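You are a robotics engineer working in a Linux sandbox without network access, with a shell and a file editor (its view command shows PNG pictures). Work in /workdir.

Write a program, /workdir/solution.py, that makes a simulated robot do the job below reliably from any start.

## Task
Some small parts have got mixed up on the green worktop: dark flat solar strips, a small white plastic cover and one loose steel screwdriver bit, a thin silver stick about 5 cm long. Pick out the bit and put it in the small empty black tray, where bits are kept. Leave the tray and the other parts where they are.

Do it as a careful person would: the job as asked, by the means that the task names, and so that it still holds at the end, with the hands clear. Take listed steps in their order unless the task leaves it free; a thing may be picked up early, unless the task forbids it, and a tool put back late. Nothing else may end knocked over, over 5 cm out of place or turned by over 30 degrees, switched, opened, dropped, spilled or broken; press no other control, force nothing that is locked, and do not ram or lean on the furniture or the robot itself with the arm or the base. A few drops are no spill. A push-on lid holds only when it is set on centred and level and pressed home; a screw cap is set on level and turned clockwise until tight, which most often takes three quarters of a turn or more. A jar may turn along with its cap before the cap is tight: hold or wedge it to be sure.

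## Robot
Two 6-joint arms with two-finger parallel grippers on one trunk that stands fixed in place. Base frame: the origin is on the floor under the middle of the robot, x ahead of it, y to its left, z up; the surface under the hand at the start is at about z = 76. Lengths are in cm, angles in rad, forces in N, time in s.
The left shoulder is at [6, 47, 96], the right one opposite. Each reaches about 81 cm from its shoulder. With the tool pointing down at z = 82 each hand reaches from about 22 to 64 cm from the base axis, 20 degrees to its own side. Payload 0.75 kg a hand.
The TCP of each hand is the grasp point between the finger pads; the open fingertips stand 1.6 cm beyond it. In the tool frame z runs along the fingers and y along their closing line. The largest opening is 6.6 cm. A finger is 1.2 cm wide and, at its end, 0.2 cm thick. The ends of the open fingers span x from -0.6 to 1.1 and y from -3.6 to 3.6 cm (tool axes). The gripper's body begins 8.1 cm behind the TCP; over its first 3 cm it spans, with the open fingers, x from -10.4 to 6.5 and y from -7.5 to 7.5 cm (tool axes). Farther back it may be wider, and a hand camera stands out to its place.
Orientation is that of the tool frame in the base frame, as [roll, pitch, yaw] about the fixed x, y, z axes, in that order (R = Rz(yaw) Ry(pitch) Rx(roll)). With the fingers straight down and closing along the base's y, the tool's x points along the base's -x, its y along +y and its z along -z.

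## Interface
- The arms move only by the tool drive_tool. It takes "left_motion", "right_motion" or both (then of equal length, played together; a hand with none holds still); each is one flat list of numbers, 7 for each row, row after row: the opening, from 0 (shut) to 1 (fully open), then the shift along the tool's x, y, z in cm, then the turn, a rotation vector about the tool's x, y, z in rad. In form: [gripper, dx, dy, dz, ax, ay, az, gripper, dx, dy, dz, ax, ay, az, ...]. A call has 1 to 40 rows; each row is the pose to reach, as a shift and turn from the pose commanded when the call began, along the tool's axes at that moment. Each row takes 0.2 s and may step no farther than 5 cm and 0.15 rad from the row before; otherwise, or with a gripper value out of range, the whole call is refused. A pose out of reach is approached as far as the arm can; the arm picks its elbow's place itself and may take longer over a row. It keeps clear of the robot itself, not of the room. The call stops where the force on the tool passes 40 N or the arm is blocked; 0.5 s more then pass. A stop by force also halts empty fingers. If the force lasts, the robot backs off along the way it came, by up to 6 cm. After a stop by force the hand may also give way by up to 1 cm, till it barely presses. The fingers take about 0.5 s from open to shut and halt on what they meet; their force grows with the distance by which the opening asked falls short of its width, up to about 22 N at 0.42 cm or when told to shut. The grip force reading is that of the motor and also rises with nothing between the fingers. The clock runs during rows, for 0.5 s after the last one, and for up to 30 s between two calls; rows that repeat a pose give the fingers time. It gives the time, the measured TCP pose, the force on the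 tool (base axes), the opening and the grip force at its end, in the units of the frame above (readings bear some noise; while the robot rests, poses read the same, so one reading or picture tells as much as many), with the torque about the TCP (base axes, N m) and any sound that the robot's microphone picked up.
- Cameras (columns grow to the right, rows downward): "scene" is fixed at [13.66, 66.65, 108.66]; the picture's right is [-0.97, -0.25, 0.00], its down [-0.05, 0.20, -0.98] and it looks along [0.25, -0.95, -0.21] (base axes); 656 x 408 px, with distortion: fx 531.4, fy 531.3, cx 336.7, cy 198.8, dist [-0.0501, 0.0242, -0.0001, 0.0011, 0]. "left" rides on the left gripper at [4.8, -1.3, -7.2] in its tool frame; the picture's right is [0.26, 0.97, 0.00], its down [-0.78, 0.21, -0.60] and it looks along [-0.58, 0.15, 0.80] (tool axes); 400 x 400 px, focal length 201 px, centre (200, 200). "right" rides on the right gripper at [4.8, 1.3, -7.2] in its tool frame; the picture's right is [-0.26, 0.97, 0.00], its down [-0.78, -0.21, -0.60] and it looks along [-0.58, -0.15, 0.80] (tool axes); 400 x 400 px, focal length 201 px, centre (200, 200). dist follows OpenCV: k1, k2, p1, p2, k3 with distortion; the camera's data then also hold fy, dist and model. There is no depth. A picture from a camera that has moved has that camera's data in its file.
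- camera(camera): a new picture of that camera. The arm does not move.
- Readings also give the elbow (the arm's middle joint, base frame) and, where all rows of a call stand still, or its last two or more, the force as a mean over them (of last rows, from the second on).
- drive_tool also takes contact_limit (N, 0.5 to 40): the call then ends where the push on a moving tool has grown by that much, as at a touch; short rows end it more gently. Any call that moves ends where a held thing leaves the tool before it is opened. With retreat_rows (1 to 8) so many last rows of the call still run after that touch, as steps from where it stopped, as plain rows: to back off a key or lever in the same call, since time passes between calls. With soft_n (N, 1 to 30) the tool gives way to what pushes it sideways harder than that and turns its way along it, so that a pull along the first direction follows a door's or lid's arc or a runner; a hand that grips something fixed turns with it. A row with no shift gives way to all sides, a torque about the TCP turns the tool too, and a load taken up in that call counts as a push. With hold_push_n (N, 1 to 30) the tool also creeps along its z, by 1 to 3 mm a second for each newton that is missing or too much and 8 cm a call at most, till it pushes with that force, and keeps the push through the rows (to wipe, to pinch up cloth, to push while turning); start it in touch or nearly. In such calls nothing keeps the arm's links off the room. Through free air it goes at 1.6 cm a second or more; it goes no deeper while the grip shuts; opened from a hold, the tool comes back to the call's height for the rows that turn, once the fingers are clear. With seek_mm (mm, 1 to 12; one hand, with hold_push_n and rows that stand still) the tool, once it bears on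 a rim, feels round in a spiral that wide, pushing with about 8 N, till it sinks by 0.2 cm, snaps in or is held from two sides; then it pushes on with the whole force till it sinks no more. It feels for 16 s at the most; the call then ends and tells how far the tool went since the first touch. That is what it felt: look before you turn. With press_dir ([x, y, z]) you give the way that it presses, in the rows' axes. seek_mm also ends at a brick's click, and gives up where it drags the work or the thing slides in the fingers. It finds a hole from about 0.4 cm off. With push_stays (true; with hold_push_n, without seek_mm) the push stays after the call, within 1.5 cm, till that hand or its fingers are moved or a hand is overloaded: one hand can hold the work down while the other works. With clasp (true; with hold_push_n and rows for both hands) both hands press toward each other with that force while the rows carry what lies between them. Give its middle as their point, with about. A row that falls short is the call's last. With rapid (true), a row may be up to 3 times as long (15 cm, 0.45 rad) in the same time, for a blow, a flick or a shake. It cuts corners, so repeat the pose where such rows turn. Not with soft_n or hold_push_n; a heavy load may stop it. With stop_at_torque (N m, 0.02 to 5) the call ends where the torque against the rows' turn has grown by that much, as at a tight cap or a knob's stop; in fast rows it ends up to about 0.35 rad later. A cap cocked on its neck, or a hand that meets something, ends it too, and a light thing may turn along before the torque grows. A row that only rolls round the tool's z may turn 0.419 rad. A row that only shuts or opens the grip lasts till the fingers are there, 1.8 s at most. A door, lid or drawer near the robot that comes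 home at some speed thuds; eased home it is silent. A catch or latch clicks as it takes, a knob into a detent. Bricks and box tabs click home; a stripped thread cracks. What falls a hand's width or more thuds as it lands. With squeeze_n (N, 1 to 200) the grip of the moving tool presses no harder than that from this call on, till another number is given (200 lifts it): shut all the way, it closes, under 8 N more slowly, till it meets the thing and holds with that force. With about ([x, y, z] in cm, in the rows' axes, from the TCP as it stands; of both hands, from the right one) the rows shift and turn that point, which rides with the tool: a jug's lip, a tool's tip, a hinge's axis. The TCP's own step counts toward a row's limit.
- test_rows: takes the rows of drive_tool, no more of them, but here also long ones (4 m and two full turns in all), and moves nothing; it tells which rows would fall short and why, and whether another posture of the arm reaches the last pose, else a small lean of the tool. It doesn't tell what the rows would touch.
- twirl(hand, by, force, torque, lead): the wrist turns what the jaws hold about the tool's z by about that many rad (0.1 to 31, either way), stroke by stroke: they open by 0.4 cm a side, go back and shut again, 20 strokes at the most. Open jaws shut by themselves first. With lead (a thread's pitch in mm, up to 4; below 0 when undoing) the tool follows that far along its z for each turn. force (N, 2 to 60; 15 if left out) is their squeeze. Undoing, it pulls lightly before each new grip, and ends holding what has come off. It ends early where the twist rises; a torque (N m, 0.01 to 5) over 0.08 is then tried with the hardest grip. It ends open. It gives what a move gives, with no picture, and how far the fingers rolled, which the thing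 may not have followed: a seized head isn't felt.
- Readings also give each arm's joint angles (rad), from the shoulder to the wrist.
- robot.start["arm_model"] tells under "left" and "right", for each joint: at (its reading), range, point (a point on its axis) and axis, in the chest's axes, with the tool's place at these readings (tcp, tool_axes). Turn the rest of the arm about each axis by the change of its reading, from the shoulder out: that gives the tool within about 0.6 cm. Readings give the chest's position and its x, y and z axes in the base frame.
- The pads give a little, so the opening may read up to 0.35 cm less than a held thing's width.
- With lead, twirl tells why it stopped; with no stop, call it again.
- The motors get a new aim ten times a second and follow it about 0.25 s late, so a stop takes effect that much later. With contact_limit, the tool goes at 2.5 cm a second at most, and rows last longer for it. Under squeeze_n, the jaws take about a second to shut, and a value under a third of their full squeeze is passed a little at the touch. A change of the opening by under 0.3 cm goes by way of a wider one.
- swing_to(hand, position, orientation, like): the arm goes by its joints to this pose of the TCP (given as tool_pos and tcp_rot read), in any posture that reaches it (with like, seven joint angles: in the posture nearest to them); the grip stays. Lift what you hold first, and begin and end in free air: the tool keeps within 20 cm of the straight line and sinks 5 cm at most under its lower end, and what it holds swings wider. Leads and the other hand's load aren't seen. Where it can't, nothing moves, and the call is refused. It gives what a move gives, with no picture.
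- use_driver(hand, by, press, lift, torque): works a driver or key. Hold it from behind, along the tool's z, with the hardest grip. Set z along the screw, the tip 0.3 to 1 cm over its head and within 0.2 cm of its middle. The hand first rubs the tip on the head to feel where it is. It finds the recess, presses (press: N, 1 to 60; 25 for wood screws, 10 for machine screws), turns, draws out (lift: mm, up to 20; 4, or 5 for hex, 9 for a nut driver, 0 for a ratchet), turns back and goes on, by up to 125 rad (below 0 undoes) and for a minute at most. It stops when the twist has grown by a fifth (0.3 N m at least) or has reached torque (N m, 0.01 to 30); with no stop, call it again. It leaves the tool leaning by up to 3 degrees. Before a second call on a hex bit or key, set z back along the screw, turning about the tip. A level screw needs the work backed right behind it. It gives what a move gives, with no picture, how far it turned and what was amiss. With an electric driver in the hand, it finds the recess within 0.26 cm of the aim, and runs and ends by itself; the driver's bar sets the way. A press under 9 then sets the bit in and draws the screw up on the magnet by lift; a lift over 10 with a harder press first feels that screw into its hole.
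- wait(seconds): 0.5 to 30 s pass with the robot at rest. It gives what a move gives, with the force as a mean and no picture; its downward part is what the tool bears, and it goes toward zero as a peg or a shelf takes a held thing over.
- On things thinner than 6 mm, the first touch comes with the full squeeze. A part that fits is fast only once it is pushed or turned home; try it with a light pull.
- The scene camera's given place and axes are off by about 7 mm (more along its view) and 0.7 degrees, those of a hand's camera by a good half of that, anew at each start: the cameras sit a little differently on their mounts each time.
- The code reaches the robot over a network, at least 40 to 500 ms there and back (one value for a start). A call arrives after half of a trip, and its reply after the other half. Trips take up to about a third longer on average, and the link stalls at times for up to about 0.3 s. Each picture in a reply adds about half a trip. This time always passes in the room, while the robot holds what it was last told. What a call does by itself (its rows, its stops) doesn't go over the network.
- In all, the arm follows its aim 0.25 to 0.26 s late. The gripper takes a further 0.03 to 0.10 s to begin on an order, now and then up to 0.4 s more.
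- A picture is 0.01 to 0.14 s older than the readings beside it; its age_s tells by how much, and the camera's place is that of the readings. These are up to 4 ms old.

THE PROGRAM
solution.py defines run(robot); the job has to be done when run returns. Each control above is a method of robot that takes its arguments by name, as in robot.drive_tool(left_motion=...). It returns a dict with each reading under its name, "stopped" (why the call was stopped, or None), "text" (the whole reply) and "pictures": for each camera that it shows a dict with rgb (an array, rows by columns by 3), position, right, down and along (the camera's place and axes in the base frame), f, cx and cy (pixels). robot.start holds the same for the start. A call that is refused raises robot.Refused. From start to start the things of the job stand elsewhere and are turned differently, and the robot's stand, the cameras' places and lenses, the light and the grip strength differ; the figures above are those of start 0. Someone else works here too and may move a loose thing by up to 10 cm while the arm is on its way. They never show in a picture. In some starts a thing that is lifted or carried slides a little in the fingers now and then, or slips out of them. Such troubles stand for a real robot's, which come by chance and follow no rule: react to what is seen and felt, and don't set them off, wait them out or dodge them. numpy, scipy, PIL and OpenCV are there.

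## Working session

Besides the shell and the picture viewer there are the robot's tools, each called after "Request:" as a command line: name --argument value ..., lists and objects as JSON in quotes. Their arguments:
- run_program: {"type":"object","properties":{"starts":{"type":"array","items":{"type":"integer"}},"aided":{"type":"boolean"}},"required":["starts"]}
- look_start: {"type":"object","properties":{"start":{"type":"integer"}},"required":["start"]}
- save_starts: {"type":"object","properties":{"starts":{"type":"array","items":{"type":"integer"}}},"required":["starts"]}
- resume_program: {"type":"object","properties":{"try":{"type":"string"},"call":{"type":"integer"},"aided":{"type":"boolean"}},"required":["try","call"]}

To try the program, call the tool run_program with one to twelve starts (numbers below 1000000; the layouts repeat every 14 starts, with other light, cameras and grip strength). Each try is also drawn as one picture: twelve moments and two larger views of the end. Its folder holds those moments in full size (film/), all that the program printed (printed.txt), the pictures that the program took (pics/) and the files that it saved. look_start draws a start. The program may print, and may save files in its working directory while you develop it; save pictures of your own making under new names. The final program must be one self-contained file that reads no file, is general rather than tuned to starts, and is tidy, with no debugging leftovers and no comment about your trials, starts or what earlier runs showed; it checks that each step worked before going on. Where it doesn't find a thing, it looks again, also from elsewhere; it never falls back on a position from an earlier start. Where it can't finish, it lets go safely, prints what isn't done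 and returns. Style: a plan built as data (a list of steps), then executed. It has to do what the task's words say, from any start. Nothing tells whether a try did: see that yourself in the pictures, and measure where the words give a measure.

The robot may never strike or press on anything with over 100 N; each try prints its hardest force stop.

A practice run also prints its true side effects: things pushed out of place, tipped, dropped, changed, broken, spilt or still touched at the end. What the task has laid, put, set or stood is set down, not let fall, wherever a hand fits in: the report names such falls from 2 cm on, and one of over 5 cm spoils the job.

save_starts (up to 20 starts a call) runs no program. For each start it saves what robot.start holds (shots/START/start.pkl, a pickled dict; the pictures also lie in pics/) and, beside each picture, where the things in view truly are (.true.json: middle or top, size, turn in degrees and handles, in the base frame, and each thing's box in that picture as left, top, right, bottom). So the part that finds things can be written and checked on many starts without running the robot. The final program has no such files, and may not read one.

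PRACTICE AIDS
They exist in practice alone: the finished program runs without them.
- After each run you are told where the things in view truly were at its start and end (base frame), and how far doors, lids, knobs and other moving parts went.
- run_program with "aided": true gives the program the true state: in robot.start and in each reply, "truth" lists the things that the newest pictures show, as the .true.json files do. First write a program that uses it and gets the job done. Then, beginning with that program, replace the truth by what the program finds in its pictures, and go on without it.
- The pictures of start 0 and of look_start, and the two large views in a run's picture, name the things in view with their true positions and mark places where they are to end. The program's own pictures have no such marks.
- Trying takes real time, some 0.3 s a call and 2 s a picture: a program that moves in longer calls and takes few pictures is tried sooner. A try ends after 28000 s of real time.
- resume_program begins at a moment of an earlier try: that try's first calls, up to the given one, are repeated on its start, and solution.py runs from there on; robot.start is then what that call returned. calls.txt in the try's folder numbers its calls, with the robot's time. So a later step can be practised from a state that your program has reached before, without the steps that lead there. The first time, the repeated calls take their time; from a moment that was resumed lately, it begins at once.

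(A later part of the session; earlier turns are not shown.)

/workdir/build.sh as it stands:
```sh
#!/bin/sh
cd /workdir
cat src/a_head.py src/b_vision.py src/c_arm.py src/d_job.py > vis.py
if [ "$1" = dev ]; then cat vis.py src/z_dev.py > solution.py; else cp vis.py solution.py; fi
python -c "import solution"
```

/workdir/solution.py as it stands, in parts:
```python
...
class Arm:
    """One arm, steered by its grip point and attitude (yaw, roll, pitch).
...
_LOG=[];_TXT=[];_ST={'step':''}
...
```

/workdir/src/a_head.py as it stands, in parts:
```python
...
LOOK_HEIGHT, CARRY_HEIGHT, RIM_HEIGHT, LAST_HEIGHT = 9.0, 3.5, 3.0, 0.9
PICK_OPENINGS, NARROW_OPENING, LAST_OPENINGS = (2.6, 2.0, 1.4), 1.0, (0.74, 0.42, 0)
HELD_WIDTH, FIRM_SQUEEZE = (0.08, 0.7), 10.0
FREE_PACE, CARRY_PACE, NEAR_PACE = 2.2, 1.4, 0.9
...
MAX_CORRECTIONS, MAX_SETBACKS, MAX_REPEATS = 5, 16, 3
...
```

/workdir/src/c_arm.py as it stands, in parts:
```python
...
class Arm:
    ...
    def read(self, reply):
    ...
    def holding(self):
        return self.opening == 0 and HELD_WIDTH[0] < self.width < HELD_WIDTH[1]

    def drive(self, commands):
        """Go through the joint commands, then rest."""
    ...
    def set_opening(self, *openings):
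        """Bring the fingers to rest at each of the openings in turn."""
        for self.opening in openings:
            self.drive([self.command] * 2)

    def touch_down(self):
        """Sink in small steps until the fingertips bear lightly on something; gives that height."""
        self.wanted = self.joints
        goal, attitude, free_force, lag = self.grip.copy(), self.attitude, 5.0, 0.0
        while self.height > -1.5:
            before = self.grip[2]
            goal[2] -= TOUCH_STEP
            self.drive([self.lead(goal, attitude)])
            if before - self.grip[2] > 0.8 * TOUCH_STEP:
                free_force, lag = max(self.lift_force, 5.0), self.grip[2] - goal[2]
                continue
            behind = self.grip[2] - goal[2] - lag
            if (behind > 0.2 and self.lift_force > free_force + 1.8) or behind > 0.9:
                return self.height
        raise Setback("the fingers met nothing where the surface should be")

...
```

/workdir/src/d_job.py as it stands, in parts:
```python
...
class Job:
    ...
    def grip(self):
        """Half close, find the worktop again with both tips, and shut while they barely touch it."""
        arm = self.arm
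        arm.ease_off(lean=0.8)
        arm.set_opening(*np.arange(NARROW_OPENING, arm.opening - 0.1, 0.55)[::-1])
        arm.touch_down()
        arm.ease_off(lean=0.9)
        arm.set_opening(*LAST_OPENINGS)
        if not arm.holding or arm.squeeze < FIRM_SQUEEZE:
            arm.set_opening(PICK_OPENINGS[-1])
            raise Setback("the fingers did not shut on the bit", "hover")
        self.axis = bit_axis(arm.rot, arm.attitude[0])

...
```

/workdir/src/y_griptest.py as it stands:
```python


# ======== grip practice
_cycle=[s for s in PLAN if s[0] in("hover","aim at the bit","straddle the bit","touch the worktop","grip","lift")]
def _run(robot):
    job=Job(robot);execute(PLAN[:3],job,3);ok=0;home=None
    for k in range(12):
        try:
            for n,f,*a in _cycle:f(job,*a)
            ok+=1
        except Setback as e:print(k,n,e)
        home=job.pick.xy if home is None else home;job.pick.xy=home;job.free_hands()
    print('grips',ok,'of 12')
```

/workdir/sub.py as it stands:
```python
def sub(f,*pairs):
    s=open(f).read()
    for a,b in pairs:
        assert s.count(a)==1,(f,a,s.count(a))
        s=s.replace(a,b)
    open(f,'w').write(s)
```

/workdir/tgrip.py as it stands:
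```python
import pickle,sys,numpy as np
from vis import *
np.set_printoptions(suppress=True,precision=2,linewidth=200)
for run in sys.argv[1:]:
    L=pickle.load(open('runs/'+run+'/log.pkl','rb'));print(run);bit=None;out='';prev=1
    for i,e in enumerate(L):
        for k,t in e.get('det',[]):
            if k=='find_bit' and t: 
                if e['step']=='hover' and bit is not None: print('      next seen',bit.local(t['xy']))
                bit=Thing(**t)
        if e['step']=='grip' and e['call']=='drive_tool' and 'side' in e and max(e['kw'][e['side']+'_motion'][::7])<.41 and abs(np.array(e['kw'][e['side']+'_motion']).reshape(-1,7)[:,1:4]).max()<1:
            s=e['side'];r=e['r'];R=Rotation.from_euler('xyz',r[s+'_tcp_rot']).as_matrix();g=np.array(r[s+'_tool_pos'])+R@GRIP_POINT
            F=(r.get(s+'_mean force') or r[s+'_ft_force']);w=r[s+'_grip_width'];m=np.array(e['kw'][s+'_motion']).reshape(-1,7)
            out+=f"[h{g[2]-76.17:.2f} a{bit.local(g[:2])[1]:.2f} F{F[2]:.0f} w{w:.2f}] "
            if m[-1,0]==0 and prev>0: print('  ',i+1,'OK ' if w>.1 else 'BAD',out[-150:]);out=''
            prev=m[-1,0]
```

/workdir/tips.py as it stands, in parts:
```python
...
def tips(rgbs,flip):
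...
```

```bash
cd /workdir && python - <<'E'
from sub import sub
sub('src/c_arm.py',("""        for self.opening in openings:
            self.drive([self.command] * 2)""","""        for opening in openings:
            self.opening = opening
            self.drive([self.command] * 2)"""))
sub('src/a_head.py',("(0.74, 0.42, 0)","(0.7, 0.36, 0)"))
E
./build.sh && python - <<'E'
import ast,re,collections
src=open('/workdir/solution.py').read();t=ast.parse(src)
names=set()
for n in t.body:
    if isinstance(n,ast.Assign):
        for x in ast.walk(n.targets[0]):
            if isinstance(x,ast.Name):names.add(x.id)
    elif isinstance(n,(ast.FunctionDef,ast.ClassDef)):
        names.add(n.name)
        if isinstance(n,ast.ClassDef): names|={m.name for m in n.body if isinstance(m,ast.FunctionDef)}
    elif isinstance(n,(ast.Import,ast.ImportFrom)):names|={a.asname or a.name for a in n.names}
print('used once:',[n for n in names if len(re.findall(r'\b'+n+r'\b',src))<2])
print('longest line',max(map(len,src.splitlines())),'lines',src.count('\n'))
E
./build.sh dev && cat src/y_griptest.py >> solution.py
```

```text
used once: []
longest line 118 lines 905
```

Request:
run_program --starts '[14,16,28,42]'

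```text
start 14: the program ran to its end; ended at 628 s after 458 calls; force stops 0; side effects: none; picture: runs/018_start14/film.png
truly, at the start (base frame, cm): spare bit middle [38.5, 2.0, 76.2], turned -90.0 degrees; bit box middle [46.3, 6.8, 77.1], turned 109.0 degrees; plug cover middle [39.0, -11.5, 76.2], turned -70.0 degrees; solar panel middle [37.0, -5.5, 76.1], turned 15.0 degrees; yellow-ringed torch plug slider middle [57.2, -20.3, 78.9], slid to 0.0 (shut 0.0, open 1.6); green-ringed torch middle [63.5, -11.5, 78.3], turned -92.0 degrees; solar panel middle [37.0, 9.5, 76.1], turned -20.0 degrees; yellow-ringed torch middle [63.5, -20.0, 78.3], turned 93.0 degrees; unscrewed torch middle [63.0, -1.0, 78.3], turned -89.0 degrees; yellow-ringed torch switch middle [65.7, -19.9, 80.4], slid to -0.0 (shut 0.0, open 0.5); solar panel middle [39.0, 15.0, 76.1], turned 10.0 degrees; unscrewed torch middle [63.0, 7.5, 78.3], turned -94.0 degrees; lens ring middle [71.5, -11.7, 79.1], turned -92.0 degrees; lens ring middle [71.5, -19.6, 79.1], turned 93.0 degrees; wiping cloth middle [60.8, -36.5, 76.1], its own corners [[53.7, -29.9, 76.1], [54.6, -42.5, 76.3], [67.0, -42.8, 76.4], [66.3, -30.2, 76.2]], 100% lying open; unscrewed torch middle [63.0, 16.0, 78.3], turned -86.0 degrees
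truly, at the end (base frame, cm): spare bit middle [38.3, 2.0, 76.2], turned 85.0 degrees; bit box middle [46.3, 6.8, 77.1], turned 109.0 degrees; solar panel middle [37.0, 9.5, 76.1], turned -20.0 degrees; solar panel middle [37.0, -5.5, 76.1], turned 15.0 degrees; solar panel middle [39.0, 15.0, 76.1], turned 10.0 degrees; plug cover middle [39.0, -11.5, 76.2], turned -70.0 degrees; unscrewed torch middle [63.0, -1.0, 78.3], turned -89.0 degrees; unscrewed torch middle [63.0, 7.5, 78.3], turned -94.0 degrees; unscrewed torch middle [63.0, 16.0, 78.3], turned -86.0 degrees; green-ringed torch middle [63.5, -11.5, 78.3], turned -92.0 degrees; yellow-ringed torch plug slider middle [57.2, -20.3, 78.9], slid to 0.0 (shut 0.0, open 1.6); yellow-ringed torch middle [63.5, -20.0, 78.3], turned 93.0 degrees; yellow-ringed torch switch middle [65.7, -19.9, 80.4], slid to -0.0 (shut 0.0, open 0.5); lens ring middle [71.5, -11.7, 79.1], turned -92.0 degrees; wiping cloth middle [60.8, -36.5, 76.1], its own corners [[53.7, -29.9, 76.1], [54.6, -42.5, 76.3], [67.0, -42.8, 76.4], [66.3, -30.2, 76.2]], 100% lying open; lens ring middle [71.5, -19.6, 79.1], turned 93.0 degrees
truly, parts that move: yellow-ringed torch plug slider slides from 0 (shut) to 16 (open) mm: 0 at the start, 0 to 0 on the way, 0 at the end; yellow-ringed torch switch slides from 0 (shut) to 5 (open) mm: -0 at the start, -0 to -0 on the way, -0 at the end
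10 grip the fingers did not shut on the bit
grips 11 of 12

start 16: the program ran to its end; ended at 763 s after 459 calls; force stops 0; side effects: none; picture: runs/018_start16/film.png
truly, at the start (base frame, cm): spare bit middle [38.5, -3.0, 76.2], turned -90.0 degrees; bit box middle [46.5, -7.7, 77.1], turned 105.0 degrees; solar panel middle [37.0, 4.5, 76.1], turned -20.0 degrees; solar panel middle [39.0, 10.0, 76.1], turned 10.0 degrees; solar panel middle [37.0, -10.5, 76.1], turned 15.0 degrees; plug cover middle [39.0, -16.5, 76.2], turned -70.0 degrees; unscrewed torch middle [63.0, 11.0, 78.3], turned -86.0 degrees; unscrewed torch middle [63.0, 2.5, 78.3], turned -94.0 degrees; unscrewed torch middle [63.0, -6.0, 78.3], turned -89.0 degrees; green-ringed torch middle [63.5, -16.5, 78.3], turned -92.0 degrees
truly, at the end (base frame, cm): spare bit middle [38.8, -3.0, 76.2], turned 86.0 degrees; bit box middle [47.6, 0.2, 77.1], turned 107.0 degrees; solar panel middle [37.0, 4.5, 76.1], turned -20.0 degrees; solar panel middle [37.0, -10.5, 76.1], turned 15.0 degrees; solar panel middle [39.0, 10.0, 76.1], turned 10.0 degrees; plug cover middle [39.0, -16.5, 76.2], turned -70.0 degrees; unscrewed torch middle [63.0, -6.0, 78.3], turned -89.0 degrees; unscrewed torch middle [63.0, 2.5, 78.3], turned -94.0 degrees; unscrewed torch middle [63.0, 11.0, 78.3], turned -86.0 degrees; green-ringed torch middle [63.5, -16.5, 78.3], turned -92.0 degrees; yellow-ringed torch middle [63.5, -25.0, 78.3], turned 93.0 degrees; lens ring middle [71.5, -16.7, 79.1], turned -92.0 degrees; reflector middle [76.2, -8.7, 77.3], turned 68.0 degrees; reflector middle [77.8, -3.5, 77.3], turned 68.0 degrees; lens ring middle [71.5, -24.6, 79.1], turned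 93.0 degrees; lens ring middle [78.5, 3.0, 76.7], turned -90.0 degrees
truly, parts that move: yellow-ringed torch switch slides from 0 (shut) to 5 (open) mm: -0 at the start, -0 to -0 on the way, -0 at the end; yellow-ringed torch plug slider slides from 0 (shut) to 16 (open) mm: 0 at the start, 0 to 0 on the way, 0 at the end
10 grip the fingers did not shut on the bit
grips 11 of 12

start 28: the program ran to its end; ended at 591 s after 446 calls; force stops 0; side effects: none; picture: runs/018_start28/film.png
truly, at the start (base frame, cm): spare bit middle [38.5, 2.0, 76.2], turned -90.0 degrees; bit box middle [46.3, 6.8, 77.1], turned 109.0 degrees; solar panel middle [39.0, 15.0, 76.1], turned 10.0 degrees; solar panel middle [37.0, -5.5, 76.1], turned 15.0 degrees; plug cover middle [39.0, -11.5, 76.2], turned -70.0 degrees; solar panel middle [37.0, 9.5, 76.1], turned -20.0 degrees; unscrewed torch middle [63.0, 16.0, 78.3], turned -86.0 degrees; unscrewed torch middle [63.0, 7.5, 78.3], turned -94.0 degrees
truly, at the end (base frame, cm): spare bit middle [38.4, 2.0, 76.2], turned -105.0 degrees; bit box middle [46.3, 6.8, 77.1], turned 109.0 degrees; solar panel middle [37.0, -5.5, 76.1], turned 15.0 degrees; solar panel middle [37.0, 9.5, 76.1], turned -20.0 degrees; plug cover middle [39.0, -11.5, 76.2], turned -70.0 degrees; solar panel middle [39.0, 15.0, 76.1], turned 10.0 degrees; unscrewed torch middle [63.0, -1.0, 78.3], turned -89.0 degrees; unscrewed torch middle [63.0, 7.5, 78.3], turned -94.0 degrees; green-ringed torch middle [63.5, -11.5, 78.3], turned -92.0 degrees; unscrewed torch middle [63.0, 16.0, 78.3], turned -86.0 degrees; yellow-ringed torch plug slider middle [57.2, -20.3, 78.9], slid to 0.0 (shut 0.0, open 1.6);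 yellow-ringed torch middle [63.5, -20.0, 78.3], turned 93.0 degrees; wiping cloth middle [60.8, -36.5, 76.1], its own corners [[53.7, -29.9, 76.1], [54.6, -42.5, 76.3], [67.0, -42.8, 76.4], [66.3, -30.2, 76.2]], 100% lying open; lens ring middle [71.5, -19.6, 79.1], turned 93.0 degrees; lens ring middle [78.5, 8.0, 76.7], turned -90.0 degrees; lens ring middle [78.5, 15.5, 76.7], turned -90.0 degrees
truly, parts that move: yellow-ringed torch switch slides from 0 (shut) to 5 (open) mm: -0 at the start, -0 to -0 on the way, -0 at the end; yellow-ringed torch plug slider slides from 0 (shut) to 16 (open) mm: 0 at the start, 0 to 0 on the way, 0 at the end
3 grip the fingers did not shut on the bit
5 grip the fingers did not shut on the bit
grips 10 of 12

start 42: the program ran to its end; ended at 610 s after 440 calls; force stops 0; side effects: none; picture: runs/018_start42/film.png
truly, at the start (base frame, cm): spare bit middle [38.5, 2.0, 76.2], turned -90.0 degrees; bit box middle [46.3, 6.8, 77.1], turned 109.0 degrees; solar panel middle [39.0, 15.0, 76.1], turned 10.0 degrees; solar panel middle [37.0, -5.5, 76.1], turned 15.0 degrees; plug cover middle [39.0, -11.5, 76.2], turned -70.0 degrees; solar panel middle [37.0, 9.5, 76.1], turned -20.0 degrees; unscrewed torch middle [63.0, 16.0, 78.3], turned -86.0 degrees; unscrewed torch middle [63.0, 7.5, 78.3], turned -94.0 degrees; yellow-ringed torch plug slider middle [57.2, -20.3, 78.9], slid to 0.0 (shut 0.0, open 1.6)
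truly, at the end (base frame, cm): spare bit middle [37.7, 2.0, 76.2], turned -88.0 degrees; bit box middle [49.5, 2.2, 77.1], turned 109.0 degrees; solar panel middle [37.0, 9.5, 76.1], turned -20.0 degrees; solar panel middle [37.0, -5.5, 76.1], turned 15.0 degrees; solar panel middle [39.0, 15.0, 76.1], turned 10.0 degrees; plug cover middle [39.0, -11.5, 76.2], turned -70.0 degrees; unscrewed torch middle [63.0, -1.0, 78.3], turned -89.0 degrees; unscrewed torch middle [63.0, 7.5, 78.3], turned -94.0 degrees; unscrewed torch middle [63.0, 16.0, 78.3], turned -86.0 degrees; green-ringed torch middle [63.5, -11.5, 78.3], turned -92.0 degrees; yellow-ringed torch plug slider middle [57.2, -20.3, 78.9], slid to 0.0 (shut 0.0, open 1.6); yellow-ringed torch middle [63.5, -20.0, 78.3], turned 93.0 degrees; yellow-ringed torch switch middle [65.7, -19.9, 80.4], slid to -0.0 (shut 0.0, open 0.5); wiping cloth middle [60.8, -36.5, 76.1], its own corners [[53.7, -29.9, 76.1], [54.6, -42.5, 76.3], [67.0, -42.8, 76.4], [66.3, -30.2, 76.2]], 100% lying open; lens ring middle [71.5, -19.6, 79.1], turned 93.0 degrees; lens ring middle [78.5, 8.0, 76.7], turned -90.0 degrees
truly, parts that move: yellow-ringed torch plug slider slides from 0 (shut) to 16 (open) mm: 0 at the start, 0 to 0 on the way, 0 at the end; yellow-ringed torch switch slides from 0 (shut) to 5 (open) mm: -0 at the start, -0 to -0 on the way, -0 at the end
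2 grip the fingers did not shut on the bit
4 grip the fingers did not shut on the bit
grips 10 of 12
```

```bash
cd /workdir && python - <<'E'
import pickle,numpy as np
for run in ['018_start14','018_start16','018_start28','018_start42']:
    L=pickle.load(open(f'runs/{run}/log.pkl','rb'));print(run);out=''
    for i,e in enumerate(L):
        r=e['r']
        if e['call']=='drive_tool' and 'side' in e and e['step']=='grip':
            s=e['side'];m=np.array(e['kw'][s+'_motion']).reshape(-1,7)
            o=m[-1,0]*6.6
            if o<0.6: out+=f"[{r[s+'_grip_width']:.2f} f{r[s+'_grip_force']:.0f}]"+(' ' if o==0 else '')
    print('  ',out)
E
python tgrip.py 018_start14 018_start16 018_start28 018_start42 | grep -A1 BAD
```

```text
018_start14
   [0.36 f0][0.22 f33] [0.36 f2][0.22 f33] [0.34 f0][0.22 f34] [0.42 f2][0.22 f33] [0.39 f1][0.22 f33] [0.36 f2][0.22 f33] [0.42 f0][0.22 f33] [0.42 f1][0.22 f33] [0.34 f1][0.22 f33] [0.39 f0][0.22 f33] [0.48 f1][0.00 f26] [0.39 f2][0.22 f33] 
018_start16
   [0.36 f2][0.25 f25] [0.34 f1][0.25 f25] [0.40 f2][0.27 f25] [0.38 f0][0.25 f24] [0.34 f1][0.25 f25] [0.44 f0][0.27 f25] [0.44 f0][0.25 f25] [0.36 f2][0.27 f25] [0.32 f1][0.25 f25] [0.34 f0][0.25 f25] [0.42 f0][0.00 f20] [0.38 f1][0.23 f25] 
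018_start28
   [0.35 f0][0.26 f22] [0.38 f0][0.26 f21] [0.35 f0][0.26 f22] [0.48 f2][0.00 f18] [0.38 f1][0.26 f22] [0.42 f3][0.38 f2] [0.54 f3][0.26 f23] [0.35 f1][0.26 f22] [0.35 f0][0.26 f22] [0.35 f0][0.26 f22] [0.38 f2][0.26 f22] [0.42 f1][0.26 f22] 
018_start42
   [0.43 f0][0.25 f22] [0.40 f0][0.25 f22] [0.36 f2][0.36 f2] [0.32 f1][0.25 f22] [0.36 f3][0.36 f2] [0.43 f1][0.29 f22] [0.40 f1][0.29 f22] [0.43 f0][0.29 f22] [0.32 f1][0.25 f22] [0.40 f1][0.25 f22] [0.43 f1][0.29 f22] [0.43 f0][0.25 f22] 
   418 BAD h-0.05 a-0.03 F7 w1.09] [h-0.05 a-0.03 F12 w1.12] [h-0.06 a-0.03 F11 w1.09] [h-0.07 a0.00 F9 w0.76] [h-0.07 a-0.08 F8 w0.48] [h-0.08 a-0.05 F8 w0.00] 
      next seen [0.08 2.01]
--
   418 BAD w1.56] [h0.02 a-0.08 F5 w0.91] [h-0.00 a-0.02 F12 w1.01] [h0.01 a-0.04 F7 w0.97] [h0.02 a0.05 F5 w0.78] [h0.01 a0.12 F5 w0.42] [h0.01 a0.09 F4 w0.00] 
      next seen [ 0.33 -2.54]
--
   146 BAD .57] [h-0.08 a0.26 F6 w0.99] [h-0.08 a0.24 F11 w1.02] [h-0.08 a0.26 F9 w0.99] [h-0.08 a0.25 F8 w0.74] [h-0.08 a0.28 F7 w0.48] [h-0.07 a0.17 F8 w0.00] 
      next seen [-0.45 -0.87]
```

```bash
cd /workdir && grep -l squeeze_n runs/*/solution.py; grep -h squeeze_n runs/*/solution.py | sort | uniq -c; python - <<'E'
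import pickle,numpy as np
L=pickle.load(open('runs/018_start42/log.pkl','rb'))
for i,e in enumerate(L):
    r=e['r']
    if e['call']=='drive_tool' and 'side' in e and e['step']=='grip':
        s=e['side'];m=np.array(e['kw'][s+'_motion']).reshape(-1,7)
        if m[-1,0]==0 and r[s+'_grip_force']<5: print(i+1,[l for l in r['text'].splitlines() if s in l and 'grip' in l or not l.startswith(('left','right','chest'))], L[i-1]['r']['time_s'])
E
```

```text
103 ['time_s: 153.4', 'left_grip_width: 0.36', 'left_grip_force: 1.9'] 147.2
163 ['time_s: 240.5', 'left_grip_width: 0.36', 'left_grip_force: 2.2'] 234.2
```

```bash
cd /workdir && python - <<'E'
from sub import sub
sub('src/a_head.py',("(0.7, 0.36, 0)","(0.7, 0.34)"),
 ("HELD_WIDTH, FIRM_SQUEEZE = (0.08, 0.7), 10.0","TOUCHING_WIDTH, HELD_WIDTH, FIRM_SQUEEZE = 0.41, (0.08, 0.7), 10.0"))
sub('src/c_arm.py',('''    def touch_down(self):''','''    def pinch(self):
        """Bring the pads right up to the bit, then shut: a blow from the fingers could flick it away."""
        for tries_left in reversed(range(MAX_CORRECTIONS)):
            self.set_opening(*LAST_OPENINGS)
            if self.width < TOUCHING_WIDTH or not tries_left:
                self.set_opening(0)
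                if self.squeeze > FIRM_SQUEEZE:
                    return

    def touch_down(self):'''))
sub('src/d_job.py',("        arm.set_opening(*LAST_OPENINGS)\n","        arm.pinch()\n"))
E
./build.sh dev && cat src/y_griptest.py >> solution.py
```

```text
(no output)
```

Request:
run_program --starts '[14,28,42]'

```text
start 14: the program ran to its end; ended at 552 s after 396 calls; force stops 0; side effects: none; picture: runs/019_start14/film.png
truly, at the start (base frame, cm): spare bit middle [38.5, 2.0, 76.2], turned -90.0 degrees; bit box middle [46.3, 6.8, 77.1], turned 109.0 degrees; plug cover middle [39.0, -11.5, 76.2], turned -70.0 degrees; solar panel middle [37.0, -5.5, 76.1], turned 15.0 degrees; yellow-ringed torch plug slider middle [57.2, -20.3, 78.9], slid to 0.0 (shut 0.0, open 1.6); green-ringed torch middle [63.5, -11.5, 78.3], turned -92.0 degrees; solar panel middle [37.0, 9.5, 76.1], turned -20.0 degrees; yellow-ringed torch middle [63.5, -20.0, 78.3], turned 93.0 degrees; unscrewed torch middle [63.0, -1.0, 78.3], turned -89.0 degrees; yellow-ringed torch switch middle [65.7, -19.9, 80.4], slid to -0.0 (shut 0.0, open 0.5); solar panel middle [39.0, 15.0, 76.1], turned 10.0 degrees; unscrewed torch middle [63.0, 7.5, 78.3], turned -94.0 degrees; lens ring middle [71.5, -11.7, 79.1], turned -92.0 degrees; lens ring middle [71.5, -19.6, 79.1], turned 93.0 degrees; wiping cloth middle [60.8, -36.5, 76.1], its own corners [[53.7, -29.9, 76.1], [54.6, -42.5, 76.3], [67.0, -42.8, 76.4], [66.3, -30.2, 76.2]], 100% lying open; unscrewed torch middle [63.0, 16.0, 78.3], turned -86.0 degrees
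truly, at the end (base frame, cm): spare bit middle [38.2, 2.1, 76.2], turned 65.0 degrees; bit box middle [46.3, 6.8, 77.1], turned 109.0 degrees; solar panel middle [37.0, -5.5, 76.1], turned 15.0 degrees; solar panel middle [37.0, 9.5, 76.1], turned -20.0 degrees; solar panel middle [39.0, 15.0, 76.1], turned 10.0 degrees; plug cover middle [39.0, -11.5, 76.2], turned -70.0 degrees; unscrewed torch middle [63.0, -1.0, 78.3], turned -89.0 degrees; unscrewed torch middle [63.0, 7.5, 78.3], turned -94.0 degrees; green-ringed torch middle [63.5, -11.5, 78.3], turned -92.0 degrees; unscrewed torch middle [63.0, 16.0, 78.3], turned -86.0 degrees; yellow-ringed torch plug slider middle [57.2, -20.3, 78.9], slid to 0.0 (shut 0.0, open 1.6); yellow-ringed torch middle [63.5, -20.0, 78.3], turned 93.0 degrees; yellow-ringed torch switch middle [65.7, -19.9, 80.4], slid to -0.0 (shut 0.0, open 0.5); lens ring middle [71.5, -11.7, 79.1], turned -92.0 degrees; wiping cloth middle [60.8, -36.5, 76.1], its own corners [[53.7, -29.9, 76.1], [54.6, -42.5, 76.3], [67.0, -42.8, 76.4], [66.3, -30.2, 76.2]], 100% lying open; lens ring middle [71.5, -19.6, 79.1], turned 93.0 degrees
truly, parts that move: yellow-ringed torch plug slider slides from 0 (shut) to 16 (open) mm: 0 at the start, 0 to 0 on the way, 0 at the end; yellow-ringed torch switch slides from 0 (shut) to 5 (open) mm: -0 at the start, -0 to -0 on the way, -0 at the end
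0 grip stopped in row 3 (left hand): the held thing left the tool; the commanded pose is now the measured one
1 hover the bit has been moved
5 grip the fingers did not shut on the bit
9 grip the fingers did not shut on the bit
grips 8 of 12

start 28: the program ran to its end; ended at 642 s after 489 calls; force stops 0; side effects: none; picture: runs/019_start28/film.png
truly, at the start (base frame, cm): spare bit middle [38.5, 2.0, 76.2], turned -90.0 degrees; bit box middle [46.3, 6.8, 77.1], turned 109.0 degrees; solar panel middle [39.0, 15.0, 76.1], turned 10.0 degrees; solar panel middle [37.0, -5.5, 76.1], turned 15.0 degrees; plug cover middle [39.0, -11.5, 76.2], turned -70.0 degrees; solar panel middle [37.0, 9.5, 76.1], turned -20.0 degrees; unscrewed torch middle [63.0, 16.0, 78.3], turned -86.0 degrees; unscrewed torch middle [63.0, 7.5, 78.3], turned -94.0 degrees
truly, at the end (base frame, cm): spare bit middle [38.4, 1.9, 76.2], turned -90.0 degrees; bit box middle [46.3, 6.8, 77.1], turned 109.0 degrees; solar panel middle [37.0, 9.5, 76.1], turned -20.0 degrees; solar panel middle [37.0, -5.5, 76.1], turned 15.0 degrees; solar panel middle [39.0, 15.0, 76.1], turned 10.0 degrees; plug cover middle [39.0, -11.5, 76.2], turned -70.0 degrees; unscrewed torch middle [63.0, -1.0, 78.3], turned -89.0 degrees; unscrewed torch middle [63.0, 7.5, 78.3], turned -94.0 degrees; unscrewed torch middle [63.0, 16.0, 78.3], turned -86.0 degrees; green-ringed torch middle [63.5, -11.5, 78.3], turned -92.0 degrees; yellow-ringed torch plug slider middle [57.2, -20.3, 78.9], slid to 0.0 (shut 0.0, open 1.6); yellow-ringed torch middle [63.5, -20.0, 78.3], turned 93.0 degrees; wiping cloth middle [60.8, -36.5, 76.1], its own corners [[53.7, -29.9, 76.1], [54.6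, -42.5, 76.3], [67.0, -42.8, 76.4], [66.3, -30.2, 76.2]], 100% lying open; lens ring middle [71.5, -19.6, 79.1], turned 93.0 degrees; lens ring middle [78.5, 8.0, 76.7], turned -90.0 degrees; lens ring middle [78.5, 15.5, 76.7], turned -90.0 degrees
truly, parts that move: yellow-ringed torch plug slider slides from 0 (shut) to 16 (open) mm: 0 at the start, 0 to 0 on the way, 0 at the end
grips 12 of 12

start 42: the program ran to its end; ended at 655 s after 479 calls; force stops 0; side effects: none; picture: runs/019_start42/film.png
truly, at the start (base frame, cm): spare bit middle [38.5, 2.0, 76.2], turned -90.0 degrees; bit box middle [46.3, 6.8, 77.1], turned 109.0 degrees; solar panel middle [39.0, 15.0, 76.1], turned 10.0 degrees; solar panel middle [37.0, -5.5, 76.1], turned 15.0 degrees; plug cover middle [39.0, -11.5, 76.2], turned -70.0 degrees; solar panel middle [37.0, 9.5, 76.1], turned -20.0 degrees; unscrewed torch middle [63.0, 16.0, 78.3], turned -86.0 degrees; unscrewed torch middle [63.0, 7.5, 78.3], turned -94.0 degrees; yellow-ringed torch plug slider middle [57.2, -20.3, 78.9], slid to 0.0 (shut 0.0, open 1.6)
truly, at the end (base frame, cm): spare bit middle [37.8, 2.2, 76.2], turned 94.0 degrees; bit box middle [48.9, -2.4, 77.1], turned 110.0 degrees; solar panel middle [37.0, 9.5, 76.1], turned -20.0 degrees; solar panel middle [37.0, -5.5, 76.1], turned 15.0 degrees; solar panel middle [39.0, 15.0, 76.1], turned 10.0 degrees; plug cover middle [39.0, -11.5, 76.2], turned -70.0 degrees; unscrewed torch middle [63.0, -1.0, 78.3], turned -89.0 degrees; unscrewed torch middle [63.0, 7.5, 78.3], turned -94.0 degrees; unscrewed torch middle [63.0, 16.0, 78.3], turned -86.0 degrees; green-ringed torch middle [63.5, -11.5, 78.3], turned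 -92.0 degrees; yellow-ringed torch plug slider middle [57.2, -20.3, 78.9], slid to 0.0 (shut 0.0, open 1.6); yellow-ringed torch middle [63.5, -20.0, 78.3], turned 93.0 degrees; yellow-ringed torch switch middle [65.7, -19.9, 80.4], slid to -0.0 (shut 0.0, open 0.5); wiping cloth middle [60.8, -36.5, 76.1], its own corners [[53.7, -29.9, 76.1], [54.6, -42.5, 76.3], [67.0, -42.8, 76.4], [66.3, -30.2, 76.2]], 100% lying open; lens ring middle [71.5, -19.6, 79.1], turned 93.0 degrees; lens ring middle [78.5, 8.0, 76.7], turned -90.0 degrees
truly, parts that move: yellow-ringed torch plug slider slides from 0 (shut) to 16 (open) mm: 0 at the start, 0 to 0 on the way, 0 at the end; yellow-ringed torch switch slides from 0 (shut) to 5 (open) mm: -0 at the start, -0 to -0 on the way, -0 at the end
grips 12 of 12
```

```bash
cd /workdir && python - <<'E'
import pickle,numpy as np
for run in ['019_start14','019_start28','019_start42']:
    L=pickle.load(open(f'runs/{run}/log.pkl','rb'));print(run);out=''
    for i,e in enumerate(L):
        r=e['r']
        if e['call']=='drive_tool' and 'side' in e and e['step']=='grip':
            s=e['side'];m=np.array(e['kw'][s+'_motion']).reshape(-1,7)
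            o=m[-1,0]*6.6
            if o<0.6: out+=f"[{r[s+'_grip_width']:.2f} f{r[s+'_grip_force']:.0f}]"+(' ' if o==0 else '')
    print('  ',out)
E
python tgrip.py 019_start14 | cut -c1-190; grep -n -B12 -A3 SETBACK runs/019_start14/dev.txt | head -50 | cut -c1-150
```

```text
019_start14
   [0.36 f2][0.00 f26] [0.34 f2][0.22 f33] [0.34 f2][0.22 f32] [0.36 f2][0.22 f32] [0.39 f0][0.00 f26] [0.34 f2][0.22 f33] [0.36 f3][0.25 f33] [0.34 f2][0.22 f33] [0.36 f2][0.00 f25] [0.34 f4][0.22 f33] [0.42 f1][0.45 f0][0.34 f2][0.22 f33] 
019_start28
   [0.35 f2][0.26 f22] [0.45 f2][0.38 f0][0.26 f21] [0.38 f1][0.26 f21] [0.35 f1][0.26 f22] [0.35 f1][0.26 f22] [0.42 f0][0.38 f2][0.26 f22] [0.48 f2][0.35 f0][0.26 f22] [0.45 f0][0.35 f1][0.26 f22] [0.38 f1][0.26 f22] [0.38 f1][0.26 f22] [0.48 f1][0.35 f0][0.26 f23] [0.38 f1][0.26 f22] 
019_start42
   [0.40 f2][0.29 f22] [0.40 f0][0.25 f22] [0.32 f1][0.22 f22] [0.32 f0][0.25 f22] [0.32 f1][0.25 f22] [0.36 f0][0.25 f22] [0.40 f0][0.25 f22] [0.50 f2][0.43 f0][0.40 f2][0.25 f22] [0.40 f1][0.25 f22] [0.40 f0][0.25 f22] [0.40 f1][0.29 f22] [0.40 f0][0.25 f22] 
019_start14
      next seen [-0.98  1.4 ]
   26 BAD 57] [h-0.07 a0.16 F5 w0.98] [h-0.07 a0.15 F10 w0.98] [h-0.07 a0.15 F7 w0.98] [h-0.07 a0.19 F7 w0.70] [h-0.07 a0.19 F7 w0.36] [h-0.08 a0.18 F-0 w0.00] 
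      next seen [0.04 3.07]
      next seen [0.02 0.05]
   51 OK  h-0.06 a-0.04 F6 w1.04] [h-0.06 a-0.07 F10 w1.09] [h-0.06 a-0.07 F8 w1.09] [h-0.06 a-0.17 F8 w0.70] [h-0.09 a-0.24 F5 w0.34] [h-0.09 a-0.23 F5 w0.22] 
      next seen [-0.13 -2.5 ]
   90 OK  .57] [h-0.07 a0.18 F3 w0.95] [h-0.08 a0.13 F11 w0.98] [h-0.07 a0.12 F6 w0.95] [h-0.06 a0.10 F6 w0.76] [h-0.07 a0.04 F6 w0.34] [h-0.07 a0.07 F5 w0.22] 
      next seen [-0.28 -0.06]
   131 OK  [h-0.06 a-0.29 F5 w1.04] [h-0.06 a-0.30 F8 w1.09] [h-0.06 a-0.31 F7 w1.09] [h-0.05 a-0.35 F7 w0.76] [h-0.07 a-0.42 F9 w0.36] [h-0.05 a-0.41 F6 w0.22] 
      next seen [0.55 0.7 ]
   170 BAD 0] [h-0.05 a0.04 F5 w0.98] [h-0.06 a0.03 F9 w1.04] [h-0.06 a0.04 F6 w1.01] [h-0.06 a-0.03 F5 w0.76] [h-0.06 a-0.05 F5 w0.39] [h-0.08 a-0.06 F8 w0.00] 
      next seen [-0.04 -1.75]
   191 OK  4] [h-0.08 a0.12 F5 w1.06] [h-0.08 a0.11 F10 w1.06] [h-0.08 a0.11 F7 w1.06] [h-0.09 a0.06 F5 w0.64] [h-0.07 a-0.02 F5 w0.34] [h-0.08 a-0.02 F6 w0.22] 
      next seen [-0.2   2.17]
   231 OK  1.57] [h-0.08 a0.19 F5 w0.98] [h-0.08 a0.18 F9 w1.01] [h-0.07 a0.20 F5 w0.98] [h-0.08 a0.18 F5 w0.76] [h-0.09 a0.18 F4 w0.36] [h-0.11 a0.14 F6 w0.25] 
      next seen [-0.67 -0.08]
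   270 OK  .51] [h-0.09 a0.10 F4 w1.04] [h-0.09 a0.08 F11 w1.06] [h-0.09 a0.09 F8 w1.04] [h-0.07 a0.00 F5 w0.62] [h-0.04 a0.03 F4 w0.34] [h-0.04 a0.03 F4 w0.22] 
      next seen [0.04 0.66]
   309 BAD [h-0.07 a-0.10 F5 w1.01] [h-0.08 a-0.10 F7 w1.04] [h-0.07 a-0.09 F5 w1.01] [h-0.09 a-0.09 F4 w0.62] [h-0.06 a-0.18 F4 w0.36] [h-0.07 a-0.19 F4 w0.00] 
      next seen [-0.24  1.6 ]
   331 OK  1.51] [h-0.10 a0.29 F5 w1.04] [h-0.10 a0.28 F8 w1.04] [h-0.10 a0.29 F5 w1.04] [h-0.10 a0.29 F4 w0.62] [h-0.09 a0.29 F4 w0.34] [h-0.09 a0.34 F4 w0.22] 
      next seen [ 0.55 -1.3 ]
   376 OK  3] [h-0.09 a0.27 F6 w0.42] [h-0.08 a0.28 F-0 w0.62] [h-0.08 a0.28 F-0 w0.45] [h-0.07 a0.28 F-0 w0.67] [h-0.06 a0.27 F0 w0.34] [h-0.06 a0.27 F0 w0.22] 
37-      row h 0.00 [38.48  2.79] Fz 4.76 w 2.6
38-      row h -0.05 [38.5   2.77] Fz 8.57 w 2.63
39-      row h -0.05 [38.5   2.75] Fz 11.44 w 2.66
40-grip
41-      row h -0.05 [38.5   2.77] Fz 7.31 w 2.63
42-      row h -0.05 [38.5   2.81] Fz 5.11 w 2.16
43-      row h -0.06 [38.52  2.77] Fz 6.28 w 1.57
44-      row h -0.07 [38.56  2.73] Fz 5.31 w 0.98
45-      row h -0.07 [38.56  2.72] Fz 10.18 w 0.98
46-      row h -0.07 [38.56  2.72] Fz 6.82 w 0.98
47-      row h -0.07 [38.56  2.76] Fz 7.08 w 0.7
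48-      row h -0.07 [38.56  2.77] Fz 7.03 w 0.36
49:  SETBACK stopped in row 3 (left hand): the held thing left the tool; the commanded pose is now the measured one
50-      row h -0.08 [38.56  2.76] Fz -0.43 w 0.0
51-      row h -0.06 [38.55  2.73] Fz -0.27 w 1.01
52-   move left # 28 t 48.8 [38.55  2.73 85.17] err [-0.01 -0.07 -0.45] att [0.01 0.01 0.15] e None lag [-0. 56.  6. -0. -2.  2.] play [ 0. -1. -1.  1
53-hover
54-      row h 8.88 [37.77  2.82] Fz -2.72 w 6.61
55-   move left # 29 t 50.0 [37.8   2.57 85.17] err [-0.02  0.25 -0.12] att [0.02 0.   0.15] e [ 0.  0. -0.] lag [-6. 51.  6.  2. -1. -5.] play [ 1.  
56-      find_bit (array([38.72,  5.65]), -2, 's 0.99 L 5.1 z 0.0')
57:  SETBACK the bit has been moved
58-hover
59-      row h 9.34 [37.9   2.27] Fz -1.17 w 6.61
60-   move left # 31 t 51.7 [37.8   2.57 85.17] err [ 0.1  -0.3   0.34] att [0.02 0.   0.15] e [-0.  0.  0.] lag [-3. 17. -6.  2.  8. -3.] play [ 1.  
--
240-      row h -0.06 [38.65  3.01] Fz 9.94 w 2.6
241-grip
242-      row h -0.06 [38.65  3.  ] Fz 4.69 w 2.55
243-      row h -0.06 [38.66  2.98] Fz 4.7 w 2.07
244-      row h -0.05 [38.64  2.94] Fz 5.26 w 1.6
245-      row h -0.05 [38.67  2.89] Fz 4.77 w 0.98
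246-      row h -0.06 [38.68  2.87] Fz 9.17 w 1.04
247-      row h -0.06 [38.68  2.88] Fz 6.3 w 1.01
248-      row h -0.06 [38.71  2.81] Fz 5.47 w 0.76
249-      row h -0.06 [38.72  2.79] Fz 4.67 w 0.39
250-      row h -0.08 [38.73  2.78] Fz 7.57 w 0.0
251-      row h -0.05 [38.73  2.76] Fz -0.04 w 1.4
252:  SETBACK the fingers did not shut on the bit
253-   move left # 172 t 247.3 [38.73  2.76 85.17] err [ 0.   -0.19  0.07] att [-0.07  0.01  0.15] e None lag [ 0. 54. 12. -7.  1.  2.] play [ 0.7 -1.
254-hover
255-      row h 8.94 [37.68  2.82] Fz -2.44 w 6.61
--
433-      row h -0.07 [38.66  3.02] Fz 11.19 w 2.6
434-grip
435-      row h -0.06 [38.65  3.03] Fz 4.6 w 2.58
436-      row h -0.06 [38.5   3.02] Fz 3.69 w 2.1
437-      row h -0.07 [38.48  3.01] Fz 4.74 w 1.62
438-      row h -0.07 [38.47  3.  ] Fz 5.15 w 1.01
439-      row h -0.08 [38.47  3.  ] Fz 7.36 w 1.04
440-      row h -0.07 [38.47  3.01] Fz 4.8 w 1.01
```

```bash
cd /workdir && cp -r src src_before_soft && python - <<'E'
from sub import sub
sub('src/a_head.py',("(0.7, 0.34)","(0.5, 0.1)"),
 ("TOUCHING_WIDTH, HELD_WIDTH, FIRM_SQUEEZE = 0.41, (0.08, 0.7), 10.0","HELD_WIDTH, HELD_SQUEEZE, FIRM_SQUEEZE = (0.18, 0.7), 5.0, 8.0"))
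sub('src/c_arm.py',('''        """Bring the pads right up to the bit, then shut: a blow from the fingers could flick it away."""
        for tries_left in reversed(range(MAX_CORRECTIONS)):
            self.set_opening(*LAST_OPENINGS)
            if self.width < TOUCHING_WIDTH or not tries_left:
                self.set_opening(0)
                if self.squeeze > FIRM_SQUEEZE:
                    return
''','''        """Close from near by and not all the way: the full squeeze could press the bit out of the tips."""
        for _ in range(MAX_CORRECTIONS):
            self.set_opening(*LAST_OPENINGS)
            if self.squeeze > FIRM_SQUEEZE:
                return
'''),("return self.opening == 0 and HELD_WIDTH[0] < self.width < HELD_WIDTH[1]","return self.squeeze > HELD_SQUEEZE and HELD_WIDTH[0] < self.width < HELD_WIDTH[1]"))
E
./build.sh dev && cat src/y_griptest.py >> solution.py
cat > gstat.py <<'E'
import pickle,numpy as np,sys
for run in sys.argv[1:]:
    L=pickle.load(open(f'runs/{run}/log.pkl','rb'));print(run);out='';last=None
    for i,e in enumerate(L):
        r=e['r']
        if e['call']=='drive_tool' and 'side' in e and e['step'] in('grip','lift'):
            s=e['side'];m=np.array(e['kw'][s+'_motion']).reshape(-1,7)
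            o=m[-1,0]*6.6
            if e['step']=='grip' and o<0.6: out+=f"[{r[s+'_grip_width']:.2f} f{r[s+'_grip_force']:.0f}]"
            if e['step']=='lift' and last=='grip':out+=f"L{r[s+'_grip_force']:.0f}  "
            last=e['step']
    print('  ',out)
E
```

```text
(no output)
```

Request:
run_program --starts '[14,42]'

```text
start 14: the program ran to its end; ended at 537 s after 392 calls; force stops 0; side effects: none; picture: runs/020_start14/film.png
truly, at the start (base frame, cm): spare bit middle [38.5, 2.0, 76.2], turned -90.0 degrees; bit box middle [46.3, 6.8, 77.1], turned 109.0 degrees; plug cover middle [39.0, -11.5, 76.2], turned -70.0 degrees; solar panel middle [37.0, -5.5, 76.1], turned 15.0 degrees; yellow-ringed torch plug slider middle [57.2, -20.3, 78.9], slid to 0.0 (shut 0.0, open 1.6); green-ringed torch middle [63.5, -11.5, 78.3], turned -92.0 degrees; solar panel middle [37.0, 9.5, 76.1], turned -20.0 degrees; yellow-ringed torch middle [63.5, -20.0, 78.3], turned 93.0 degrees; unscrewed torch middle [63.0, -1.0, 78.3], turned -89.0 degrees; yellow-ringed torch switch middle [65.7, -19.9, 80.4], slid to -0.0 (shut 0.0, open 0.5); solar panel middle [39.0, 15.0, 76.1], turned 10.0 degrees; unscrewed torch middle [63.0, 7.5, 78.3], turned -94.0 degrees; lens ring middle [71.5, -11.7, 79.1], turned -92.0 degrees; lens ring middle [71.5, -19.6, 79.1], turned 93.0 degrees; wiping cloth middle [60.8, -36.5, 76.1], its own corners [[53.7, -29.9, 76.1], [54.6, -42.5, 76.3], [67.0, -42.8, 76.4], [66.3, -30.2, 76.2]], 100% lying open; unscrewed torch middle [63.0, 16.0, 78.3], turned -86.0 degrees
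truly, at the end (base frame, cm): spare bit middle [38.8, 2.4, 76.2], turned -99.0 degrees; bit box middle [46.3, 6.8, 77.1], turned 109.0 degrees; solar panel middle [37.0, 9.5, 76.1], turned -20.0 degrees; solar panel middle [37.0, -5.5, 76.1], turned 15.0 degrees; solar panel middle [39.0, 15.0, 76.1], turned 10.0 degrees; plug cover middle [39.0, -11.5, 76.2], turned -70.0 degrees; unscrewed torch middle [63.0, -1.0, 78.3], turned -89.0 degrees; unscrewed torch middle [63.0, 7.5, 78.3], turned -94.0 degrees; unscrewed torch middle [63.0, 16.0, 78.3], turned -86.0 degrees; green-ringed torch middle [63.5, -11.5, 78.3], turned -92.0 degrees; yellow-ringed torch plug slider middle [57.2, -20.3, 78.9], slid to 0.0 (shut 0.0, open 1.6); yellow-ringed torch middle [63.5, -20.0, 78.3], turned 93.0 degrees; yellow-ringed torch switch middle [65.7, -19.9, 80.4], slid to -0.0 (shut 0.0, open 0.5); lens ring middle [71.5, -11.7, 79.1], turned -92.0 degrees; wiping cloth middle [60.8, -36.5, 76.1], its own corners [[53.7, -29.9, 76.1], [54.6, -42.5, 76.3], [67.0, -42.8, 76.4], [66.3, -30.2, 76.2]], 100% lying open; reflector middle [77.8, 1.5, 77.3], turned 67.0 degrees
truly, parts that move: yellow-ringed torch plug slider slides from 0 (shut) to 16 (open) mm: 0 at the start, 0 to 0 on the way, 0 at the end; yellow-ringed torch switch slides from 0 (shut) to 5 (open) mm: -0 at the start, -0 to -0 on the way, -0 at the end
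3 grip the fingers did not shut on the bit
7 grip the fingers did not shut on the bit
9 hover the bit has been moved
grips 9 of 12

start 42: the program ran to its end; ended at 612 s after 452 calls; force stops 0; side effects: none; picture: runs/020_start42/film.png
truly, at the start (base frame, cm): spare bit middle [38.5, 2.0, 76.2], turned -90.0 degrees; bit box middle [46.3, 6.8, 77.1], turned 109.0 degrees; solar panel middle [39.0, 15.0, 76.1], turned 10.0 degrees; solar panel middle [37.0, -5.5, 76.1], turned 15.0 degrees; plug cover middle [39.0, -11.5, 76.2], turned -70.0 degrees; solar panel middle [37.0, 9.5, 76.1], turned -20.0 degrees; unscrewed torch middle [63.0, 16.0, 78.3], turned -86.0 degrees; unscrewed torch middle [63.0, 7.5, 78.3], turned -94.0 degrees; yellow-ringed torch plug slider middle [57.2, -20.3, 78.9], slid to 0.0 (shut 0.0, open 1.6)
truly, at the end (base frame, cm): spare bit middle [38.4, 2.0, 76.2], turned 89.0 degrees; bit box middle [46.3, 6.8, 77.1], turned 109.0 degrees; solar panel middle [37.0, 9.5, 76.1], turned -20.0 degrees; solar panel middle [37.0, -5.5, 76.1], turned 15.0 degrees; solar panel middle [39.0, 15.0, 76.1], turned 10.0 degrees; plug cover middle [39.0, -11.5, 76.2], turned -70.0 degrees; unscrewed torch middle [63.0, -1.0, 78.3], turned -89.0 degrees; unscrewed torch middle [63.0, 7.5, 78.3], turned -94.0 degrees; unscrewed torch middle [63.0, 16.0, 78.3], turned -86.0 degrees; green-ringed torch middle [63.5, -11.5, 78.3], turned -92.0 degrees; yellow-ringed torch plug slider middle [57.2, -20.3, 78.9], slid to 0.0 (shut 0.0, open 1.6); yellow-ringed torch middle [63.5, -20.0, 78.3], turned 93.0 degrees; wiping cloth middle [60.8, -36.5, 76.1], its own corners [[53.7, -29.9, 76.1], [54.6, -42.5, 76.3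], [67.0, -42.8, 76.4], [66.3, -30.2, 76.2]], 100% lying open; lens ring middle [71.5, -19.6, 79.1], turned 93.0 degrees; lens ring middle [78.5, 8.0, 76.7], turned -90.0 degrees; lens ring middle [78.5, 15.5, 76.7], turned -90.0 degrees
truly, parts that move: yellow-ringed torch plug slider slides from 0 (shut) to 16 (open) mm: 0 at the start, 0 to 0 on the way, 0 at the end
6 grip the fingers did not shut on the bit
grips 11 of 12
```

```bash
cd /workdir && python gstat.py 020_start14 020_start42
```

```text
020_start14
   [0.62 f1][0.25 f33]L33  [0.50 f0][0.22 f33]L33  [0.48 f2][0.22 f33]L32  [0.53 f0][0.00 f24][0.59 f2][0.25 f32]L33  [0.48 f0][0.22 f32]L33  [0.62 f2][0.22 f33]L33  [0.50 f0][0.00 f26][0.48 f0][0.25 f33]L33  [0.64 f1][0.25 f33]L33  [0.45 f1][0.22 f33]L33  
020_start42
   [0.58 f1][0.25 f22]L22  [0.50 f0][0.25 f22]L22  [0.54 f0][0.29 f22]L22  [0.50 f0][0.25 f22]L22  [0.58 f1][0.29 f22]L22  [0.58 f1][0.25 f22]L22  [0.54 f0][0.00 f16][0.50 f0][0.29 f22]L22  [0.47 f0][0.25 f21]L22  [0.54 f0][0.29 f21]L22  [0.47 f1][0.25 f22]L22  [0.50 f0][0.25 f23]L22  
```

```bash
cd /workdir && cat > src/y_variants.py <<'E'


# ======== pinch variants
_V=[(0.55,0.15,None),(0.55,0.2,None),(0.58,0.24,None),(0.34,0,10)]
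_k=[0]
def _pinch(s):
    a,b,n=_V[_k[0]%len(_V)];_k[0]+=1
    if n:
        s.set_opening(0.7,a);s.opening=b
        s.read(s.robot.drive_tool(**{s.side+'_motion':[0.0]*21},squeeze_n=n));_LOG[-1].update(side=s.side)
    else:
        s.read(s.robot.drive_tool(**{s.side+'_motion':[a/6.6,0,0,0,0,0,0]*3},squeeze_n=200));_LOG[-1].update(side=s.side)
        s.set_opening(b)
    print(a,b,n,'->',s.width,s.squeeze)
Arm.pinch=_pinch
FIRM_SQUEEZE=HELD_SQUEEZE=1.0
E
./build.sh dev && cat src/y_griptest.py src/y_variants.py >> solution.py
```

```text
(no output)
```

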